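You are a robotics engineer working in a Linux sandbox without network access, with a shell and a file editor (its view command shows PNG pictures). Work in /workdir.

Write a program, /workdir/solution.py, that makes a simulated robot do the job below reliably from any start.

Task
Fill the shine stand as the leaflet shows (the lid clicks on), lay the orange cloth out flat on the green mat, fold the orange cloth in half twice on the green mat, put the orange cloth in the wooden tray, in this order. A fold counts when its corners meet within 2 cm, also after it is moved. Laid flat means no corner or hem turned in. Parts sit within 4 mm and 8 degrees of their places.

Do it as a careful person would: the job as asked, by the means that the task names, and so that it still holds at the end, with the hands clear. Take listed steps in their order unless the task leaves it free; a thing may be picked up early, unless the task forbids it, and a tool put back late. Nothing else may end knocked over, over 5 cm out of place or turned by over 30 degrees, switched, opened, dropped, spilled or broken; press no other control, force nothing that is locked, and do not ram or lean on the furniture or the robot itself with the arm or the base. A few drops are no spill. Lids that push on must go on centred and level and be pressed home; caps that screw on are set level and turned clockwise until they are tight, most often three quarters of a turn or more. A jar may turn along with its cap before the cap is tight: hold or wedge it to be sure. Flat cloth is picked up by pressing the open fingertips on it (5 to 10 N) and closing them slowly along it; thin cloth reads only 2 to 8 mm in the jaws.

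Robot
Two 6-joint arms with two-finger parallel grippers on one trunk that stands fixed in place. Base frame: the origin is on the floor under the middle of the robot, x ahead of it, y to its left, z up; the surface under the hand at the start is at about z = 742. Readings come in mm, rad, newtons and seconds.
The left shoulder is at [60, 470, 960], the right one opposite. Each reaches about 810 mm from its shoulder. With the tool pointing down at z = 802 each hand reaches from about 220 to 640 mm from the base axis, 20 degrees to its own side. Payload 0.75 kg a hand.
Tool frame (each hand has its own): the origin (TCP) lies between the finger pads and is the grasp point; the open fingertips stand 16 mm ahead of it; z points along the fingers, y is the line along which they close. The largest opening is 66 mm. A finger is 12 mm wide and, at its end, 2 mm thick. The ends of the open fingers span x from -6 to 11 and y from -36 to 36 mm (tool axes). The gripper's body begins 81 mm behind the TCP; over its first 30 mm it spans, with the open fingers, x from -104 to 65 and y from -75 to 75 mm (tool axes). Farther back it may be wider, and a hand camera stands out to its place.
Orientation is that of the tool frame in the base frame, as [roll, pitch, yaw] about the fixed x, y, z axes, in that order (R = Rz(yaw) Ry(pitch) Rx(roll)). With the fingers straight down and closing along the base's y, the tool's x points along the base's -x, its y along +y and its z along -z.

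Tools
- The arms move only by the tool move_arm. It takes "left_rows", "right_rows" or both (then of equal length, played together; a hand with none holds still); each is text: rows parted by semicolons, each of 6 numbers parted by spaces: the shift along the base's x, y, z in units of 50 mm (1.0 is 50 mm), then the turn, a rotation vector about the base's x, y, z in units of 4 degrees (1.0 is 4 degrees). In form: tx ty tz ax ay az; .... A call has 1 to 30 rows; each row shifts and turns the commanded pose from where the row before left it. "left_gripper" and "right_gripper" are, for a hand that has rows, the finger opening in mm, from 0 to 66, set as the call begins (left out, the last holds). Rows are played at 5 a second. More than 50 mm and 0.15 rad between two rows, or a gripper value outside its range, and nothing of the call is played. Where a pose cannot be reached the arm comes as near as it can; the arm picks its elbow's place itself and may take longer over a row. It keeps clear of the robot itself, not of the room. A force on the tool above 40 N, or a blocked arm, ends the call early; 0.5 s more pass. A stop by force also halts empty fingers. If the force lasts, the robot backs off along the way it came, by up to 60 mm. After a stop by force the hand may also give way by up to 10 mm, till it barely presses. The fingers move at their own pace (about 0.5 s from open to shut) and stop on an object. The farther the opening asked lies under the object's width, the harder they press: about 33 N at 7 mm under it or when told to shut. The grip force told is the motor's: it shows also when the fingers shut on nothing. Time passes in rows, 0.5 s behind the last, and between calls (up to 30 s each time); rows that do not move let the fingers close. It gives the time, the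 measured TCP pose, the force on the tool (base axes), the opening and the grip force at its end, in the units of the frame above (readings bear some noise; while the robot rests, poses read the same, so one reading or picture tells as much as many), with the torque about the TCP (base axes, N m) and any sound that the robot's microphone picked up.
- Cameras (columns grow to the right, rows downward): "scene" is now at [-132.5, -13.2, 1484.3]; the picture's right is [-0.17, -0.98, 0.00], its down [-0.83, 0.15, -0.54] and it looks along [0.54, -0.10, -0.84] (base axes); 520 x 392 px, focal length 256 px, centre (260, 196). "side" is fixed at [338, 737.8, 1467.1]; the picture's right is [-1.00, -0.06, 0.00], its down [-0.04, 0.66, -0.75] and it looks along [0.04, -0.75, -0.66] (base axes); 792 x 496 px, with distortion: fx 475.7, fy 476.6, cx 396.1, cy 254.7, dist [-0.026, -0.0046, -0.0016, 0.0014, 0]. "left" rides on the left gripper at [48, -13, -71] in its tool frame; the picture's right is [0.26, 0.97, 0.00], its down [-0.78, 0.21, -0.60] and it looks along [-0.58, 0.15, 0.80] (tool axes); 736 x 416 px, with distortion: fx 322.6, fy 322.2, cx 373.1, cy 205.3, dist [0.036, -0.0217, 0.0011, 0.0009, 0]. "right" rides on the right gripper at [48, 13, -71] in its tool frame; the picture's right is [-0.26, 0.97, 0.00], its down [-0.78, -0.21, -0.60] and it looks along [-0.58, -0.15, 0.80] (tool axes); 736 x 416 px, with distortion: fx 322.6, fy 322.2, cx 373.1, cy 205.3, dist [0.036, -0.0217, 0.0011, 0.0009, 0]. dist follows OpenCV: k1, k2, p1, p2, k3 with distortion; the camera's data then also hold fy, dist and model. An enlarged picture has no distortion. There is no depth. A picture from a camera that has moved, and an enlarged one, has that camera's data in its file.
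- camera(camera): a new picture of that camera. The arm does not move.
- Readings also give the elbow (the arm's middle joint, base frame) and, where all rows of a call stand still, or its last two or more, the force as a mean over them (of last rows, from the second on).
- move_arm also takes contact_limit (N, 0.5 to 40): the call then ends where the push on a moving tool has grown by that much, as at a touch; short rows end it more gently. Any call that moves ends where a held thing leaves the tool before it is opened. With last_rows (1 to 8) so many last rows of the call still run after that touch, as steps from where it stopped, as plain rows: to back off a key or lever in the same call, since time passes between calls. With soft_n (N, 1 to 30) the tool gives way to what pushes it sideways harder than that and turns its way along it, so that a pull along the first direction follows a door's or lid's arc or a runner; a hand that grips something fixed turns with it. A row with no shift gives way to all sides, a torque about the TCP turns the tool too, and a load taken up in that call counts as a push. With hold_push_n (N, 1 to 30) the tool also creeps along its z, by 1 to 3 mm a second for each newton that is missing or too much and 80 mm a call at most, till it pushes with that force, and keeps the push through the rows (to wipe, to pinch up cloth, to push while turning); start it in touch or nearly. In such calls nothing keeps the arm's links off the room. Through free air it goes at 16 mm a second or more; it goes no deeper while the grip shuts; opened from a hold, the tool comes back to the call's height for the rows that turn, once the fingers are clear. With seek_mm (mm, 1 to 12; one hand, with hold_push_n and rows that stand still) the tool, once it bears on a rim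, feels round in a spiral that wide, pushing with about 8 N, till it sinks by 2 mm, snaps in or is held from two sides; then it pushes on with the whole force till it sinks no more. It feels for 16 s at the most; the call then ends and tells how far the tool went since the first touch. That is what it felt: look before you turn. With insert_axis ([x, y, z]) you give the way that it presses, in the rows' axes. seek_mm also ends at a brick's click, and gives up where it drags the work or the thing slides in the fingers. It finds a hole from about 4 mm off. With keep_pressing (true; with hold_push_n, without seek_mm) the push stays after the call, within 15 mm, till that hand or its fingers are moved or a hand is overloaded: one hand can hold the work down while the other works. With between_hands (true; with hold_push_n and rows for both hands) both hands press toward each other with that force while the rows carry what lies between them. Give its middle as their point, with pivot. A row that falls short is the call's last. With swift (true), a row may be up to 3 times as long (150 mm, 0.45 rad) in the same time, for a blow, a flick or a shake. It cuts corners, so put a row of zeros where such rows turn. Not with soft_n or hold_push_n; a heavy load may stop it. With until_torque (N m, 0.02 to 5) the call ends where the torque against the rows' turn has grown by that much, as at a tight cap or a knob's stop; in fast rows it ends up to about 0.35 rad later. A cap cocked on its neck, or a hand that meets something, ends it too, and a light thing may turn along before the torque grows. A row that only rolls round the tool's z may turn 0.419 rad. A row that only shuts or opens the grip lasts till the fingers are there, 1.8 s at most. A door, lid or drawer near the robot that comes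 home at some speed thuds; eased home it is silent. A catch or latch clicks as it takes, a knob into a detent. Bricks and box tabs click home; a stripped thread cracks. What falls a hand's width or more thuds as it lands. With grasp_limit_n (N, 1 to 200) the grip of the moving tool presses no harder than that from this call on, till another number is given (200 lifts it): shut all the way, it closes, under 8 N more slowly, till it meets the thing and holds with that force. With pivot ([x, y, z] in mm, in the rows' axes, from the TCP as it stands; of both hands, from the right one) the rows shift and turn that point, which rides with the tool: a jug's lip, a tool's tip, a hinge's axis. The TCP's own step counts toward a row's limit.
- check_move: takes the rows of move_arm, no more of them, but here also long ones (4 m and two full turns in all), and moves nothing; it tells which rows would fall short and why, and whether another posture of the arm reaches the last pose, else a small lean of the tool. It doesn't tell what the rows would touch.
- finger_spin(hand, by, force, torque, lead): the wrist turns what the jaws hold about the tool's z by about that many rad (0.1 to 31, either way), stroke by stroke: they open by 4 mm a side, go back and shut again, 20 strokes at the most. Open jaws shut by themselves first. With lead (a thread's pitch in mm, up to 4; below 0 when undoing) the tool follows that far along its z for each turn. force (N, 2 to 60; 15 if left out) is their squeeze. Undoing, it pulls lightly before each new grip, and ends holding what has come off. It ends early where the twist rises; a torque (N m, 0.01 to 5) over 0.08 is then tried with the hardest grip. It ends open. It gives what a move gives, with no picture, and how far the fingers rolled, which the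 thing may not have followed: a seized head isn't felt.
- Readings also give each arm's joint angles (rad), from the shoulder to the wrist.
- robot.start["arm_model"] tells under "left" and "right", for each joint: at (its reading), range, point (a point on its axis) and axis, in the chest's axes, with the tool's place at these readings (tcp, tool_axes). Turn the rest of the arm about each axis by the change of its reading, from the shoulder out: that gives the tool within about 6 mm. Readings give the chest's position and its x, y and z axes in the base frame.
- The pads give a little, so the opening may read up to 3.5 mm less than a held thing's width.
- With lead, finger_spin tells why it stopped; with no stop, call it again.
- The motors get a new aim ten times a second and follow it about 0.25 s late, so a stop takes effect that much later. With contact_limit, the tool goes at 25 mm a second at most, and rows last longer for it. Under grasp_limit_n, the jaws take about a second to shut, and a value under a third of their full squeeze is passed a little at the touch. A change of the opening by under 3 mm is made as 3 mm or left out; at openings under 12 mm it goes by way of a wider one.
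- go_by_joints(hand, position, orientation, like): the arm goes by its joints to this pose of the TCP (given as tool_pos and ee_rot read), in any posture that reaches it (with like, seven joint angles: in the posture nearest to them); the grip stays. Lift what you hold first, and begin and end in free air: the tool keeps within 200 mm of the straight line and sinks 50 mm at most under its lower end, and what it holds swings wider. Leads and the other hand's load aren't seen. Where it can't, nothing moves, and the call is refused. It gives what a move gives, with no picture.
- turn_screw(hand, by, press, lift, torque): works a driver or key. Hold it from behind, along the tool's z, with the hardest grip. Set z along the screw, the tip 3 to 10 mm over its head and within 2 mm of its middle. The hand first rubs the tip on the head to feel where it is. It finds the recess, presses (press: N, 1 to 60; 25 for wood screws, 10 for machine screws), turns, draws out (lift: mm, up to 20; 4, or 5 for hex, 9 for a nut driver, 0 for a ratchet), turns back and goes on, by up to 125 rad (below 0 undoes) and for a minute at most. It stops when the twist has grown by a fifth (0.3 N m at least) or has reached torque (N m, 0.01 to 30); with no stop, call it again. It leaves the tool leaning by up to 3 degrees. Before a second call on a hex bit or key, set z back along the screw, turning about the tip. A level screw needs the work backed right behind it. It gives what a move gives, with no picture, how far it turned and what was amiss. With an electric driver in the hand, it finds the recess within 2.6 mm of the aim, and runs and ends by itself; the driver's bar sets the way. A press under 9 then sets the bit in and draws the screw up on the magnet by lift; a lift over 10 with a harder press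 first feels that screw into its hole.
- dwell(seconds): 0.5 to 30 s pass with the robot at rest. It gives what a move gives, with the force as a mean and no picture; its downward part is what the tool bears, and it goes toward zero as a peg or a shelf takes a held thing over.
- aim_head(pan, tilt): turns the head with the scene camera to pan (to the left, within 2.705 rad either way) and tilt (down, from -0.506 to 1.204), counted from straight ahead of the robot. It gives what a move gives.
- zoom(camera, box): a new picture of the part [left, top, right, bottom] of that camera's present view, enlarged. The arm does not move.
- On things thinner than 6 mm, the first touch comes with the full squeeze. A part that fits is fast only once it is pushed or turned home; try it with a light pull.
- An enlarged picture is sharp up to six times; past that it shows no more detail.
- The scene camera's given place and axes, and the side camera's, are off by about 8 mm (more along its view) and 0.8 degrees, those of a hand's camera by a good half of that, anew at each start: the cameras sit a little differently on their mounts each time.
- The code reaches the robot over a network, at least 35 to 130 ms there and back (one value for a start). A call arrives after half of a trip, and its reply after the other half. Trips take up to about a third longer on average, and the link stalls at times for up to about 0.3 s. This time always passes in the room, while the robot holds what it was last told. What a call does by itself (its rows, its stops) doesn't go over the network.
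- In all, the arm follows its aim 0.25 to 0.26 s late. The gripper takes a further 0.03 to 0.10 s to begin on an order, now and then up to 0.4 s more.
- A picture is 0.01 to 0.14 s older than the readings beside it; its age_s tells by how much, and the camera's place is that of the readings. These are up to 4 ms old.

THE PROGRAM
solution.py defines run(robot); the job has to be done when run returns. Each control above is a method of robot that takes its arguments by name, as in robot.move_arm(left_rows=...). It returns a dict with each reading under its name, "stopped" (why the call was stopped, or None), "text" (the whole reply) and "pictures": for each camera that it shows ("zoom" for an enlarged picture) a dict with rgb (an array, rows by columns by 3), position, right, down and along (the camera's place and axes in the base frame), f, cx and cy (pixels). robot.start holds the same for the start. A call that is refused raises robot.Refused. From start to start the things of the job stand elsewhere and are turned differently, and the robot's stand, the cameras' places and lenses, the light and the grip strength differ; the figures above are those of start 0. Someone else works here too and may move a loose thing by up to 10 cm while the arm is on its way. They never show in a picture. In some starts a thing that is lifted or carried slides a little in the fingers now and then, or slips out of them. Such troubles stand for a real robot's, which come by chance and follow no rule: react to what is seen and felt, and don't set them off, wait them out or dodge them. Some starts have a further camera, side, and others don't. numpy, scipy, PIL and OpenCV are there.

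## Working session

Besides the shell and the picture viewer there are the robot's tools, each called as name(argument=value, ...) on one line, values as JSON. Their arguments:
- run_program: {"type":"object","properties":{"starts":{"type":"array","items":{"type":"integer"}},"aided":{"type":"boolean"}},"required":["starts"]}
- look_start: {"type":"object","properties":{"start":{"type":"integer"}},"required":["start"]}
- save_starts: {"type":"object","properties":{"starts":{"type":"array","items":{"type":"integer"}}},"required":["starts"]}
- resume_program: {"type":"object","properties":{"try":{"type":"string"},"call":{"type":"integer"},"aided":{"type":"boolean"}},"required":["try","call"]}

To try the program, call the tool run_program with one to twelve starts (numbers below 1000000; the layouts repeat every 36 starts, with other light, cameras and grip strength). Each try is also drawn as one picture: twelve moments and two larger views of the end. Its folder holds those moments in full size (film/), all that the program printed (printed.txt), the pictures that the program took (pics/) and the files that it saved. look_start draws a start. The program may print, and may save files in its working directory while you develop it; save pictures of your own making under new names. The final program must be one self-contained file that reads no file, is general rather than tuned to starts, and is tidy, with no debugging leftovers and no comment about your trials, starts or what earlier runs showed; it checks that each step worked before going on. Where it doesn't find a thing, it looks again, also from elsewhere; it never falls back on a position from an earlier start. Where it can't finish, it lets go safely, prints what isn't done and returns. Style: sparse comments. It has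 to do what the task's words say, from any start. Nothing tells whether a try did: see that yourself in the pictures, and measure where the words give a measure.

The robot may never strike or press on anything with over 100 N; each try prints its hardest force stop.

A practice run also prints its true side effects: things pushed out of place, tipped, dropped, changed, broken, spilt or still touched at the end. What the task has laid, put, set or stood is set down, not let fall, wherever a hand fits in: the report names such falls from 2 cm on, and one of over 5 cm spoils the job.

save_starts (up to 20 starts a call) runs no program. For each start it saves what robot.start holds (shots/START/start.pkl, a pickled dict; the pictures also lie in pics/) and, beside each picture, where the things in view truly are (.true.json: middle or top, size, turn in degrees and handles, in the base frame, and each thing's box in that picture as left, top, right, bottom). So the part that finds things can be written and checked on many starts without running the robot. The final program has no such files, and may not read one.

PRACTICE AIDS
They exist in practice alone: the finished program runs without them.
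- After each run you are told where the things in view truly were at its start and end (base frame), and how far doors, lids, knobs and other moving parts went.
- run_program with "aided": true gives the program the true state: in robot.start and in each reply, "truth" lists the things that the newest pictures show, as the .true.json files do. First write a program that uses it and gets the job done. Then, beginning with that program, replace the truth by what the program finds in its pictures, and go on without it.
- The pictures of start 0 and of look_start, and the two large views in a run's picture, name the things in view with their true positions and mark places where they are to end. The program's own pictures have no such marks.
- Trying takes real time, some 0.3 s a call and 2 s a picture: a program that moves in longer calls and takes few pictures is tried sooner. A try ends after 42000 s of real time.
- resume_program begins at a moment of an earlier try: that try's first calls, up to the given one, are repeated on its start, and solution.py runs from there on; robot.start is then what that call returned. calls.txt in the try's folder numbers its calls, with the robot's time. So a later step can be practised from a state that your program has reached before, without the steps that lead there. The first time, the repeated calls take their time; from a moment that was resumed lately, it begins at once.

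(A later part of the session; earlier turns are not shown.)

```bash
cd /workdir && cat src/exp10.py src/devlib.py
```

```text
from exp9 import *
def sag(s):
    c=[k.p for k in s.extremes()]; out=[]
    for a,b in zip(c,c[1:]+c[:1]):
        F=Pose((a+b)/2,rot_z(heading(a-b))); out.append(F.local(s.edge_at(F,0))[1])
    return I(out)
def midline(s):
    nl,nr,fr,fl=c=[k.p for k in s.extremes()]; m=np.mean(c,0)
    return Pose(m,rot_z(heading(unit(fl-nr)+unit(fr-nl))))
def chord(s,F,x,ia,ib):
    B=F@Pose(np.zeros(3),rot_z(np.pi))
    return s.edge_at(F,x)-ia*F.R[:,1],s.edge_at(B,-x)+ib*F.R[:,1]
def nip(f,hem,E,o,force,limit,z=1.5,first=True):
    rig=f.rig
    if first: hem.go(hem.at(E,0,150,wider=60))
    hem.go(hem.at(E,0,50),grip=o); hem.go(hem.at(E,0,z+16)); rig.settle(hem.at(E,0,z+14),1.5,2)
    hem.go(hem.at(E,0,z),step=5,free=False); hem.go(hem.at(E,0,z),rows=2,push=-force*UP); t=rig.reply['t']
    pre=[E.local(a.pose.apply(FINGERTIP))[0] for a in hem.arms]; lv=[np.degrees(a.pose.R[2,1]*(a.pose.R[:,1]@E.R[:,0])) for a in hem.arms]
    hem.go(hem.at(E,0,z),rows=2,push=-force*UP,grip=0,grasp_limit_n=limit); t=rig.reply['t']-t; o1=[a.opening for a in hem.arms]
    if limit<200: hem.go(hem.at(E,0,z),rows=1,push=-force*UP,grip=0,grasp_limit_n=200)
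    post=[E.local(a.pose.apply(FINGERTIP))[0] for a in hem.arms]
    return 't%.1f '%t+' '.join('%s x%.0f>%.0f lv%.1f o%.1f>%.1f'%(a.side[0],pre[i],post[i],lv[i],o1[i],a.opening) for i,a in enumerate(hem.arms))
def trials(f,s,sets):
    rig=f.rig; M=midline(s)
    for k,(x,(o,force,limit)) in enumerate(zip((-100,-50,45),sets)):
        a,b=chord(s,M,x,12,12); E,hem=hem_frame(a,b),Hem(rig,rig.arms,norm(a-b)); c0=true_corners(f)
        txt=nip(f,hem,E,o,force,limit,first=k==0); rig.head_view(M.p,250); d=(true_corners(f)-c0)@E.R[:,0]
        log('NIP',(o,force,limit),txt,'drawn F/N left %.0f %.0f right %.0f %.0f'%(-d[0],d[3],-d[1],d[2]))
        hem.go(hem.at(E,0,1.5),rows=2,push=-force*UP,grip=o+2); hem.go(hem.at(E,0,50),step=20)
        if k<2: rig.head_view(M.p,250)
    hem.leave(E,0); return f.see()
def lay(f,hem,G,hang,z=4,roll=10):
    hem.trail(G,hang,hang-40); snap(f.rig,'comb%d'%z,G.p,200); log('TR comb',I(G.local(true_corners(f))))
    hem.carry(G,(hang-14,24,roll),(hang-4,z+7,roll),step=12)
    hem.go(hem.at(G,hang-4,z+7,roll),grip=26); hem.go(hem.at(G,hang+34,z+8),step=10); hem.leave(G,hang+34)
def tent(f,hem,E,h,tag):
    hem.carry(E,(0,35),step=15); hem.carry(E,(0,h),step=15,rest=1); v=snap(f.rig,tag,E.p,230); c=true_corners(f); keep(tag,v,f.mat,E,c); log('TR',tag,I(E.local(c)),'o',[round(a.opening,1) for a in hem.arms])
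def m1(f,s,p):
    rig=f.rig; M=midline(s)@Pose(np.zeros(3),rot_z(np.pi)); a,b=chord(s,M,0,12,12); E,hem=hem_frame(a,b),Hem(rig,(f.right,f.left),norm(a-b))
    log('TR before',I(E.local(true_corners(f))[:,0]))
    log('RESULT',nip(f,hem,E,*p)); hem.span-=3; tent(f,hem,E,90,'tent1'); hem.carry(E,(0,200),step=25)
    G=Pose([505,-70,MAT_Z],rot_z(np.pi)); lay(f,hem,G,175-p[0]/2)
    s=f.see(G.apply([87,0,0]),200); note(f,'fold1',s,f.mat); log('RESULT m1',spread(true_corners(f),1)); checkpoint(rig,f.mat,'fold1'); return s
def m2(f,s,p):
    rig=f.rig; nl,nr,fr,fl=c=[k.p for k in s.extremes()]; M=hem_frame(fl,fr)@Pose(np.zeros(3),rot_z(-np.pi/2))
    a,b=chord(s,M,0,9,10); E,hem=hem_frame(a,b),Hem(rig,(f.right,f.left),norm(a-b)); log('TR before',I(E.local(true_corners(f))[:,:2]))
    log('RESULT',nip(f,hem,E,*p,z=2.5)); hem.span-=2; tent(f,hem,E,75,'tent2'); hem.carry(E,(0,170),step=25)
    G=Pose([430,35,MAT_Z],rot_z(-np.pi/2)); lay(f,hem,G,145-p[0]/2,7,0)
    s=f.see(G.apply([72,0,0]),150); note(f,'fold2',s,G); log('RESULT m2',spread(true_corners(f),2)); checkpoint(rig,f.mat,'fold2'); return s
import os,pickle,time,sys
from core import *
np.set_printoptions(precision=1,suppress=True,linewidth=190)
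class Proxy:
    "records every call, for offline work"
    def __init__(s,robot): s._r=robot; s.start=robot.start; s.Refused=robot.Refused; s.calls=[]; s.truth={t['name']:t for t in robot.start.get('truth',[])}
    def __getattr__(s,n):
        f=getattr(s._r,n)
        def g(**k):
            try: r=f(**k)
            except s.Refused as e: log('REFUSED',len(s.calls),n,e); raise
            s.calls.append((n,k,r))
            if r.get('pictures'): s.truth.update({t['name']:t for t in r.get('truth',[])})
            if r['stopped']: log('STOPPED',len(s.calls),r['stopped'])
            if not r.get('pictures'):
                for l in r['text'].split('\n'):
                    if not l.startswith(('t:','left_','right_','left joints','right joints','chest','head pan','stops so far')) and l.strip() and l!=r['stopped']: log('TEXT',len(s.calls),l[:200])
            return r
        return g
_f=None
def log(*a,**k):
    global _f
    if _f is None: _f=open('log.txt','w')
    print(*a,file=_f,flush=True,**k)
def save_state(rig,name,**extra):
    r=rig.robot; rig.robot=None
    pickle.dump((rig,extra),open(name+'.pkl','wb')); rig.robot=r; log('state',name,'at call',len(r.calls))
def load_state(robot,path):
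    rig,extra=pickle.load(open(path,'rb')); rig.robot=robot; rig.snaps=0; return rig,extra
def cloth_truth(rig,mat,tag=''):
    v=rig.head_view(mat.p-[25,0,0],310); t=rig.robot.truth['orange cloth']; c=np.array(t['own_corners'])
    log(tag,len(rig.robot.calls),'cloth',(c-at_height(mat.p,0)).astype(int).tolist(),t['lies_open'],t['top_z'],'sides',norm(c-np.roll(c,-1,0)))
    return c
def peek(rig,p,r=150):
    if 'side' not in SIDE: return
    v=SIDE['side']; c=v.project(p); h=r*v.scale(p)*np.array([1,.63])
    rig.robot.zoom(camera='side',box=[float(x) for x in np.r_[c-h,c+h]])
SIDE={}
def side_init(rig):
    try: SIDE['side']=View(rig.robot.camera(camera='side')['pictures']['side'])
    except Exception as e: log('no side',e)
S6=[1,1,1,57,57,57]
def st(rig,tag,*arms):
    log(tag,len(rig.robot.calls),*['%s %.1f %.1f %.1f F%d %d %d o%.1f'%(a.side[0],*a.aim.twist_to(a.pose)[:3],*a.force.round(),a.opening) for a in arms or rig.arms])
def begin(robot):
    from calib import find_mat,calibrate_hands
    robot=Proxy(robot); rig=Rig(robot); path='/workdir/cache/%d.pkl'%start_no()
    if os.path.exists(path):
        old,ex=pickle.load(open(path,'rb')); mat,tm=ex['mat'],ex['true_mat']; rig.head=old.head
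        for a,b in zip(rig.arms,old.arms): a.calibration=b.calibration; a.lead=b.lead
        for arm in rig.arms: rig.jump(arm,arm.home)
        rig.take(robot.aim_head(pan=-0.06,tilt=0.88)); rig.take(robot.dwell(seconds=.5))
        from calib import fit_grid
        rig.head=rig.head.placed(fit_grid(rig.head_view(mat.p-[25,0,0],310),mat,(8,4,2))[0].pose)
    else:
        for arm in rig.arms: rig.jump(arm,arm.home)
        mat=find_mat(rig); tm=np.array(robot.truth['green mat']['top'])
        calibrate_hands(rig,mat); rig.park(); save_state(rig,'cal',mat=mat,true_mat=tm)
    from calib import recentre
    mat=recentre(rig,mat); side_init(rig); TM.append(tm)
    return rig,mat
TM=[]
def resume(robot,path):
    rig,ex=load_state(Proxy(robot),'/workdir/runs/'+path+'.pkl'); TM.append(ex['true_mat']); side_init(rig); return rig,ex['mat']
def checkpoint(rig,mat,name): save_state(rig,name,mat=mat,true_mat=TM[0])
def start_no(): return int(os.getcwd().split('start')[-1].split('_')[0])
def ctruth(rig,tag=''):
    t=rig.robot.truth.get('orange cloth')
    if not t or not TM: return
    c=np.array(t['own_corners'])-TM[0]
    log(tag,len(rig.robot.calls),'TRUE',c.astype(int).tolist(),t['lies_open'],t['top_z'],'sides',norm(c-np.roll(c,-1,0)))
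    return c
NAMES={'wax tin':'small wax tin','tin lid':'blue tin lid','bottle':'white lotion bottle','dauber':'dauber','brush':'red shine brush'}
def ptruth(rig,mat,kind,pose):
    t=rig.robot.truth.get(NAMES[kind.name])
    if not t or not TM: return ''
    return 'TRUE %.1f %.1f %.1f t%d'%(*(mat.apply(np.array(t['centre'])-TM[0])-pose.apply([0,0,kind.height/2])),t['tilt'])
KEPT=[]
def keep(name,*a):
    KEPT.append(name); pickle.dump(a,open('k%02d %s.pkl'%(len(KEPT),name),'wb'))

_play=Rig.play
def _checked(self,paths,**k):
    from clear import hand_points,Solid
    from scipy.spatial import cKDTree
    P=hand_points(40); B=Solid(Pose([-120,0,0]),(300,700),0,870); n=len(next(iter(paths.values()))); gap=body=999
    for i in list(range(0,n,2))+[n-1]:
        a,b=[(paths[x][i] if x in paths else x.aim).apply(P) for x in self.arms]
        gap=min(gap,cKDTree(a).query(b[::2],distance_upper_bound=60)[0].min()); body=min(body,B.distance(a).min(),B.distance(b).min())
    if gap<15 or body<5: log('TEXT close',len(self.robot.calls),'gap %.0f body %.0f'%(gap,body))
    return _play(self,paths,**k)
Rig.play=_checked
def spread(c,n):
    if c is None: return ''
    d=c[:,None]-c[None]
    if n==1: d=np.array([c[3]-c[0],c[2]-c[1]])
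    return 'xy %.0f 3d %.0f'%(norm(d[...,:2]).max(),norm(d).max())+(' %s'%d.astype(int).tolist() if n==1 else '')
def snap(rig,name,point,radius):
    v=rig.head_view(point,radius); cv2.imwrite('v_%s.png'%name,v.rgb[...,::-1]); return v
def sidesnap(rig,name,p,r):
    if 'side' not in SIDE: return
    v=SIDE['side']; c=v.project(p); h=r*v.scale(p)*np.array([1,.63])
    cv2.imwrite('v_%s.png'%name,rig.robot.zoom(camera='side',box=[float(x) for x in np.r_[c-h,c+h]])['pictures']['zoom']['rgb'][...,::-1])

def true_corners(f): return f.mat.apply(np.array(f.rig.robot.truth['orange cloth']['own_corners'])-TM[0])
def I(v): return str(np.round(v).astype(int).tolist()).replace(' ','')
def note(f,name,shape,F,pts=()):
    cv2.imwrite('v_%s.png'%name,shape.view.rgb[...,::-1]); c=true_corners(f); keep(name,shape.view,f.mat,F,c)
    log('NOTE',name,'FL,FR,NR,NL',I(F.local(c)),'seen',I(F.local(pts)[:,:2]) if len(pts) else '')
```

```bash
cd /workdir && cat src/core.py
```

```text
import copy

import cv2
import numpy as np
from scipy import ndimage
from scipy.optimize import least_squares
from scipy.spatial.transform import Rotation

# ---------------------------------------------------------------- geometry (mm, rad)

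UP = np.array([0.0, 0.0, 1.0])
TOOL_DOWN = np.diag([-1.0, 1.0, -1.0])
POSE_SCALE = np.array([1, 1, 1, 0.003, 0.003, 0.003])
MAT_Z = 742.0
TABLE_Z = MAT_Z - 2


def rot(vector):
    return cv2.Rodrigues(np.asarray(vector, float))[0]


def rotvec(matrix):
    return Rotation.from_matrix(matrix).as_rotvec()


def rot_y(angle):
    c, s = np.cos(angle), np.sin(angle)
    return np.array([[c, 0, s], [0, 1, 0], [-s, 0, c]])


def rot_z(angle):
    c, s = np.cos(angle), np.sin(angle)
    return np.array([[c, -s, 0], [s, c, 0], [0, 0, 1]])


def norm(vector):
    return np.linalg.norm(vector, axis=-1)


def unit(vector):
    vector = np.asarray(vector, float)
    return vector / (norm(vector)[..., None] + 1e-12)


def wrap(angle, period=2 * np.pi):
    return (angle + period / 2) % period - period / 2


def heading(vector):
    return np.arctan2(vector[1], vector[0])


def towards(angle):
    return np.array([np.cos(angle), np.sin(angle), 0.0])


def at_height(point, z):
    return np.array([point[0], point[1], z], float)


def meet_level(origin, rays, z):
    return origin + rays * ((z - origin[2]) / np.minimum(rays[..., 2], -0.02))[..., None]


def segment(a, b, count):
    """Points along a line, and its direction at each."""
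    a, b = np.array(a, float), np.array(b, float)
    steps = (np.arange(count)[:, None] + 0.5) / count
    return a + steps * (b - a), np.tile(unit(b - a), (count, 1))


def join(curves):
    return [np.concatenate(column) for column in zip(*curves)]


def rectangle(centre, half_x, half_y, count, trim=0.0):
    signs = np.array([[1, 1, 0], [-1, 1, 0], [-1, -1, 0], [1, -1, 0]])
    corners = centre + signs * [half_x, half_y, 0]
    return join(segment(a + trim * unit(b - a), b - trim * unit(b - a), count)
                for a, b in zip(corners, np.roll(corners, -1, 0)))


def circle(centre, radius, count):
    a = np.arange(count) * 2 * np.pi / count
    return (centre + radius * np.c_[np.cos(a), np.sin(a), 0 * a],
            np.c_[-np.sin(a), np.cos(a), 0 * a])


def box_distance(points, half, radius):
    """Signed distance in the plane from a rectangle that is grown by radius."""
    out = np.abs(points[..., :2]) - half
    return norm(np.maximum(out, 0)) + np.minimum(out.max(-1), 0) - radius


class Pose:
    def __init__(self, position, axes=None):
        self.p = np.array(position, float)
        self.R = np.eye(3) if axes is None else axes

    def __matmul__(self, other):
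        return Pose(self.apply(other.p), self.R @ other.R)

    def apply(self, points):
        return np.asarray(points, float) @ self.R.T + self.p

    def local(self, points):
        return (np.asarray(points, float) - self.p) @ self.R

    def inverse(self):
        return Pose(-self.p @ self.R, self.R.T)

    def shifted(self, shift):
        return Pose(self.p + shift, self.R)

    def moved(self, twist):
        return Pose(self.p + twist[:3], rot(twist[3:6]) @ self.R)

    def twist_to(self, other):
        return np.r_[other.p - self.p, rotvec(other.R @ self.R.T)]

    @property
    def yaw(self):
        return heading(self.R[:, 1]) - np.pi / 2


class Trouble(Exception):
    """A step that could not be done."""


# ---------------------------------------------------------------- pictures

class View:
    """A picture with the camera that took it."""

    def __init__(self, picture):
        self.rgb = picture["rgb"]
        u, _, v = np.linalg.svd(np.c_[picture["right"], picture["down"], picture["along"]])
        self.pose = Pose(picture["position"], u @ v)
        self.focal = np.array([picture["f"], picture.get("fy", picture["f"])])
        self.centre = np.array([picture["cx"], picture["cy"]]) - 0.5
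        self.dist = np.array(picture.get("dist", np.zeros(5)), float)
        self.size = np.array(self.rgb.shape[1::-1])
        self.hidden = np.zeros(self.rgb.shape[:2], np.uint8)

    def placed(self, pose):
        view = copy.copy(self)
        view.pose = pose
        return view

    def moved(self, twist):
        return self.placed(self.pose.moved(twist))

    def project(self, points):
        local = self.pose.local(points)
        depth = np.maximum(local[..., 2], 1e-3)
        x, y = local[..., 0] / depth, local[..., 1] / depth
        if self.dist.any():
            k1, k2, p1, p2, k3 = self.dist
            r = np.minimum(x * x + y * y, 2.2)
            gain = 1 + r * (k1 + r * (k2 + r * k3))
            a, b = np.clip(x, -2, 2), np.clip(y, -2, 2)
            x = x * gain + 2 * p1 * a * b + p2 * (r + 2 * a * a)
            y = y * gain + p1 * (r + 2 * b * b) + 2 * p2 * a * b
        return np.stack([x, y], -1) * self.focal + self.centre

    def rays(self, pixels):
        flat = (np.asarray(pixels, float) - self.centre) / self.focal
        if self.dist.any():
            flat = cv2.undistortPoints(flat.reshape(-1, 1, 2), np.eye(3), self.dist).reshape(flat.shape)
        return np.concatenate([flat, np.ones(flat.shape[:-1] + (1,))], -1) @ self.pose.R.T

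    def on_level(self, pixels, z):
        return meet_level(self.pose.p, self.rays(pixels), z)

    def inside(self, pixels, margin=0):
        return ((pixels >= margin) & (pixels <= self.size - 1 - margin)).all(-1)

    def scale(self, points):
        """Pixels to the millimetre."""
        return self.focal[0] / np.maximum(self.pose.local(points)[..., 2], 1.0)

    def across(self, points, tangents):
        """Pixels of points on a curve, and the curve's normals in the picture."""
        pixels = self.project(points)
        along = unit(self.project(points + 0.2 * tangents) - pixels)
        return pixels, np.c_[-along[:, 1], along[:, 0]]


def sample(image, pixels):
    shape = pixels.shape[:-1]
    grid = np.clip(pixels, -9999, 9999).reshape(-1, shape[-1], 2).astype(np.float32)
    values = cv2.remap(image, grid[..., 0], grid[..., 1], cv2.INTER_LINEAR, borderMode=cv2.BORDER_REPLICATE)
    return values.reshape(shape + image.shape[2:])


def blur(image, sigma):
    return cv2.GaussianBlur(image.astype(np.float32), (0, 0), sigma)


def disc(radius):
    return cv2.getStructuringElement(cv2.MORPH_ELLIPSE, (2 * int(radius) + 1,) * 2)


def profiles(image, pixels, normals, offsets, spread=(0,)):
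    """The image across a curve at each of its pixels, averaged a little along it."""
    along = np.c_[normals[:, 1], -normals[:, 0]][:, None]
    lines = pixels[:, None] + offsets[:, None] * normals[:, None]
    return np.mean([sample(image, lines + step * along) for step in spread], 0)


def peaks(scores, offsets):
    """Offset and height of the highest peak in each row."""
    best = np.clip(scores.argmax(1), 1, len(offsets) - 2)
    a, b, c = (scores[np.arange(len(scores)), best + k] for k in (-1, 0, 1))
    part = np.clip(0.5 * (a - c) / np.minimum(a - 2 * b + c, -1e-9), -1, 1)
    return offsets[best] + part * (offsets[1] - offsets[0]), np.where((b >= a) & (b >= c), b, 0)


def greenness(rgb):
    smooth = blur(rgb, 0.7) + 6
    red, green, blue = np.moveaxis(smooth, -1, 0)
    return (green - red - 2 * np.maximum(blue - 1.15 * green, 0)) / (green + red)


def largest_blob(mask):
    count, labels, stats, _ = cv2.connectedComponentsWithStats(mask.astype(np.uint8))
    if count < 2:
        return np.zeros(mask.shape, np.uint8)
    return (labels == 1 + stats[1:, cv2.CC_STAT_AREA].argmax()).astype(np.uint8)


def outline(mask):
    contours = cv2.findContours(mask.astype(np.uint8), cv2.RETR_EXTERNAL, cv2.CHAIN_APPROX_NONE)[0]
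    return max(contours, key=cv2.contourArea)[:, 0].astype(float)


def solve(residuals, start, scale, **options):
    """Robust least squares with steps sized by scale."""
    scale = np.asarray(scale, float)

    def jacobian(x):
        here = residuals(x)
        return np.array([(residuals(x + step) - here) / step.sum() for step in np.diag(scale * 0.1)]).T

    options = {"loss": "soft_l1", "max_nfev": 25, "xtol": 1e-4, "ftol": 1e-5, **options}
    return least_squares(residuals, start, jacobian, x_scale=scale, **options)


# ---------------------------------------------------------------- arms

UPPER_ARM, ELBOW_OFFSET, FOREARM, HAND = 305.85, 0.196, 300.0, 200.0
STIFFNESS = np.array([300e3, 300e3, 220e3, 100e3, 100e3, 30e3])  # N mm / rad
FINGERTIP = np.array([3.0, 0.0, 16.0])
# Calibration: joint zeros, camera shift and turn on its mount, shift of the shoulder.
CALIBRATION_SPREAD = np.array([0.025, 0.01, 0.01, 0.05, 0.04, 0.05, 4, 4, 4, 0.008, 0.008, 0.008, 14, 14, 2.5])


class Arm:
    def __init__(self, side, start):
        self.side = side
        model = start["arm_model"][side]
        self.shoulder = np.round(np.add(model["point"][1], start["chest position"]))
        self.sense = np.sign(model["axis"][0][2])
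        self.limits = np.delete(model["range"], 2, 0)
        self.calibration = np.zeros(15)
        # How far each joint's command has to lead it while it turns backward, and forward.
        self.lead = np.array([[-3, -26, -23, -4, -5, -8], [3, -4, 0, 4, 5, 8]]) / 1000
        self.drift = np.zeros(6)
        self.push = np.zeros(3)
        self.read(start)
        self.mount_as_read = self.reading.inverse() @ View(start["pictures"][side]).pose
        self.command = self.reading
        self.aim = self.pose

    def read(self, reply):
        axes = Rotation.from_euler("xyz", reply[self.side + "_ee_rot"]).as_matrix()
        self.reading = Pose(reply[self.side + "_tool_pos"], axes)
        self.joints = self.inverse(self.reading, np.delete(reply[self.side + "_joint angles"], 2))
        self.opening = reply[self.side + "_opening"]
        self.force = np.array(reply.get(self.side + "_mean force", reply[self.side + "_force"]))

    def chain(self, q):
        """Tool pose, and a point and the direction of each joint's axis."""
        waist = rot_z(self.sense * q[0])
        elbow = self.shoulder + waist @ rot_y(q[1] + ELBOW_OFFSET) @ UP * UPPER_ARM
        forearm = waist @ rot_y(q[1] + q[2]) @ rot_z(self.sense * q[3])
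        wrist = elbow + forearm[:, 2] * FOREARM
        axes = forearm @ rot_y(q[4]) @ rot_z(self.sense * q[5])
        points = [self.shoulder, self.shoulder, elbow, wrist, wrist, wrist]
        directions = [self.sense * UP, waist[:, 1], waist[:, 1], self.sense * forearm[:, 2],
                      forearm[:, 1], self.sense * axes[:, 2]]
        return Pose(wrist + axes[:, 2] * HAND, axes), np.array(points), np.array(directions)

    def forward(self, q):
        return self.chain(q)[0]

    def inverse(self, pose, near=None):
        wrist = pose.p - pose.R[:, 2] * HAND - self.shoulder
        span = min(norm(wrist), UPPER_ARM + FOREARM - 0.01)
        lift = np.arccos((span ** 2 + UPPER_ARM ** 2 - FOREARM ** 2) / (2 * span * UPPER_ARM))
        bend = np.arccos((span ** 2 - UPPER_ARM ** 2 - FOREARM ** 2) / (2 * UPPER_ARM * FOREARM))
        q0 = heading(wrist)
        q1 = np.arctan2(norm(wrist[:2]), wrist[2]) - lift - ELBOW_OFFSET
        q2 = bend + ELBOW_OFFSET
        m = (rot_z(q0) @ rot_y(q1 + q2)).T @ pose.R
        q3, q4, q5 = heading(m[:, 2]), np.arccos(np.clip(m[2, 2], -1, 1)), np.arctan2(m[2, 1], -m[2, 0])
        if near is not None and near[4] < 0:
            q3, q4, q5 = wrap(q3 + np.pi), -q4, wrap(q5 + np.pi)
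        return np.array([self.sense * q0, q1, q2, self.sense * q3, q4, self.sense * q5])

    def true_pose(self, q, calibration):
        return self.forward(q + calibration[:6]).shifted(calibration[12:])

    def mount(self, calibration):
        return self.mount_as_read.moved(calibration[6:12])

    def camera(self, q, calibration):
        return self.true_pose(q, calibration) @ self.mount(calibration)

    @property
    def pose(self):
        return self.true_pose(self.joints, self.calibration)

    def joints_for(self, pose):
        return self.inverse(pose.shifted(-self.calibration[12:])) - self.calibration[:6]

    def reaches(self, pose, margin=12.0):
        wrist = pose.p - pose.R[:, 2] * HAND - self.calibration[12:]
        return norm(wrist - self.shoulder) < UPPER_ARM + FOREARM - margin

    def overreach(self, wrists, ways):
        """By about how many mm the wrist's places, with the tool along ways, lie beyond easy reach."""
        wrists = wrists - self.shoulder - self.calibration[12:]
        span, out = norm(wrists), unit(wrists * [1, 1, 0])
        lift = np.arccos(np.minimum(span / (UPPER_ARM + FOREARM), 1))
        pitch = np.arccos(wrists[..., 2] / span)
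        forearm = out * np.sin(pitch + lift)[..., None] + UP * np.cos(pitch + lift)[..., None]
        bend = np.arccos(np.clip((forearm * ways).sum(-1), -1, 1))
        return np.max([0 * span, span - UPPER_ARM - FOREARM + 14, 200 * (0.2 - bend),
                       150 * (pitch - lift - ELBOW_OFFSET - self.calibration[1] - self.limits[1, 1] + 0.04)], 0)

    def can_take(self, pose):
        q = self.joints_for(pose)
        return (self.reaches(pose) and q[4] > 0.25
                and (q > self.limits[:, 0] + 0.08).all() and (q < self.limits[:, 1] - 0.08).all())

    def outward(self, point):
        return heading(np.asarray(point) - self.shoulder)

    def tool(self, point, yaw, lean=0.0):
        """The tool at point, turned by yaw, its fingers leaning away from the shoulder."""
        out = self.outward(point)
        return Pose(point, rot_z(out) @ rot_y(-lean) @ rot_z(yaw - out) @ TOOL_DOWN)

    @property
    def home(self):
        return self.tool(self.shoulder + [230, 0, 70], 0.0)

    def easy_tool(self, point, yaw, lean=0.0):
        """Like tool, but leaning further where the arm would not reach."""
        while lean < 1.5 and not self.reaches(self.tool(point, yaw, lean), 25):
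            lean += 0.03
        return self.tool(point, yaw, lean)

    def give(self, pose):
        """How far each joint yields to a force at the tool."""
        _, points, directions = self.chain(self.joints_for(pose))
        return np.cross(directions, pose.p - points) / STIFFNESS[:, None]

    def straining(self, pose, force):
        """The pose to aim at so as to push with force while held at pose."""
        return self.true_pose(self.joints_for(pose) + self.give(pose) @ force, self.calibration)

    def row(self, pose, push):
        """The next row, allowing for the sag, friction and give of the joints."""
        q, levers = self.joints_for(pose), self.give(pose)
        change = q - self.joints_for(self.aim) + levers @ (push - self.push)
        self.drift = np.clip(self.drift + change / 0.0015, -1, 1)
        backward, forward = self.lead[0] - [0, 0.02 * (np.sin(q[1]) - 0.2), 0, 0, 0, 0], self.lead[1]
        lead = backward + (forward - backward) * (self.drift + 1) / 2
        twist = self.command.twist_to(self.forward(q + lead + levers @ push))
        twist /= max(1, norm(twist[:3]) / 49.5, norm(twist[3:]) / 0.148)
        self.command, self.aim, self.push = self.command.moved(twist), pose, push
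        return " ".join("%.5f" % v for v in np.r_[twist[:3] / 50, np.degrees(twist[3:]) / 4])

    def learn(self):
        """Adapts the leads to what a move in free air fell short by."""
        miss = np.clip(self.joints_for(self.aim) - self.joints, -0.008, 0.008)
        self.lead += 0.45 * miss * np.array([self.drift < -0.7, self.drift > 0.7])

    def restart(self, command):
        self.aim, self.command, self.push, self.drift = self.pose, command, np.zeros(3), np.zeros(6)

    def line(self, start, goal, count):
        """Poses along a straight line; the tool turns the way that the wrist allows."""
        def split(pose):
            swing = np.cross(-UP, pose.R[:, 2])
            swing = unit(swing) * np.arccos(np.clip(-pose.R[2, 2], -1, 1))
            out = self.outward(pose.p)
            return np.r_[pose.p, swing, out + wrap(Pose(pose.p, rot(-swing) @ pose.R).yaw - out)]

        a, b = split(start), split(goal)
        count = max(count, int(np.ceil(norm((b - a)[3:]) / 0.125)))
        return [Pose(v[:3], rot(v[3:6]) @ rot_z(v[6]) @ TOOL_DOWN) for v in np.linspace(a, b, count + 1)[1:]]


class Rig:
    """The robot, in a frame in which the mat lies level."""

    def __init__(self, robot):
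        self.robot = robot
        self.left, self.right = self.arms = [Arm(side, robot.start) for side in ("left", "right")]
        self.head = None
        self.reply = robot.start
        self.snaps = 0

    def take(self, reply):
        self.reply = reply
        self.snaps += any(line.startswith("heard") and ("snap" in line or "click" in line)
                          for line in reply["text"].splitlines())
        for arm in self.arms:
            arm.read(reply)
        return reply

    def play(self, paths, grip=None, push=None, free=True, **options):
        """Plays equally long lists of poses; each hand's push (N) goes over to push on the way."""
        count = len(next(iter(paths.values())))
        pushes = {arm: np.linspace(arm.push, np.zeros(3) if push is None else push, count + 1)[1:] for arm in paths}
        for first in range(0, count, 30):
            call = dict(options)
            for arm, poses in paths.items():
                rows = map(arm.row, poses[first:first + 30], pushes[arm][first:first + 30])
                call[arm.side + "_rows"] = ";".join(rows)
                if grip is not None:
                    call[arm.side + "_gripper"] = float(grip)
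            reply = self.take(self.robot.move_arm(**call))
            if reply["stopped"] or "out of reach" in reply["text"]:
                for arm in paths:
                    self.jump(arm, arm.pose.shifted(2 * UP))
                return False
        if free and push is None:
            for arm in paths:
                arm.learn()
        return True

    def move(self, routes, step=40.0, rows=1, rest=0, **options):
        """Moves each hand through its list of poses in straight lines, step mm a row."""
        paths = {arm: [arm.aim] for arm in routes}
        for goals in zip(*routes.values()):
            legs = [(arm, paths[arm][-1], goal) for arm, goal in zip(routes, goals)]
            count = max(len(arm.line(a, b, max(rows, int(np.ceil(norm(b.p - a.p) / step))))) for arm, a, b in legs)
            for arm, a, b in legs:
                paths[arm] += arm.line(a, b, count)
        return self.play({arm: path[1:] + path[-1:] * rest for arm, path in paths.items()}, **options)

    def settle(self, goals, tolerance=1.0, tries=4):
        """Corrects the hands in free air until they are at their goals."""
        for _ in range(tries):
            off = [arm for arm, goal in goals.items()
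                   if norm(arm.pose.twist_to(goal) * [1, 1, 0.5, 50, 50, 20]) > tolerance]
            if not off:
                break
            for arm in off:
                arm.aim, arm.drift = arm.pose, np.zeros(6)
            self.move({arm: [goals[arm]] for arm in off}, step=10, rest=1)

    def jump(self, arm, pose):
        """An absolute move, after which the commanded pose is known."""
        q = arm.joints_for(pose) + arm.lead.mean(0)
        command = arm.forward(q)
        try:
            done = not self.take(self.robot.go_by_joints(
                hand=arm.side, position=command.p.tolist(), like=np.insert(q, 2, 0).tolist(),
                orientation=Rotation.from_matrix(command.R).as_euler("xyz").tolist()))["stopped"]
        except self.robot.Refused:
            done = False
        arm.restart(command if done else arm.reading)
        return done

    def park(self, *arms):
        self.move({arm: [arm.home] for arm in arms or self.arms})

    def head_view(self, point, radius):
        """An enlarged picture from the head that reaches radius mm to each side of point."""
        size = self.head.size
        half = np.minimum(radius * self.head.scale(point) * size / size[0], size / 2)
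        centre = np.clip(self.head.project(point), half, size - half)
        box = [float(v) for v in np.r_[centre - half, centre + half]]
        return View(self.robot.zoom(camera="scene", box=box)["pictures"]["zoom"]).placed(self.head.pose)
```

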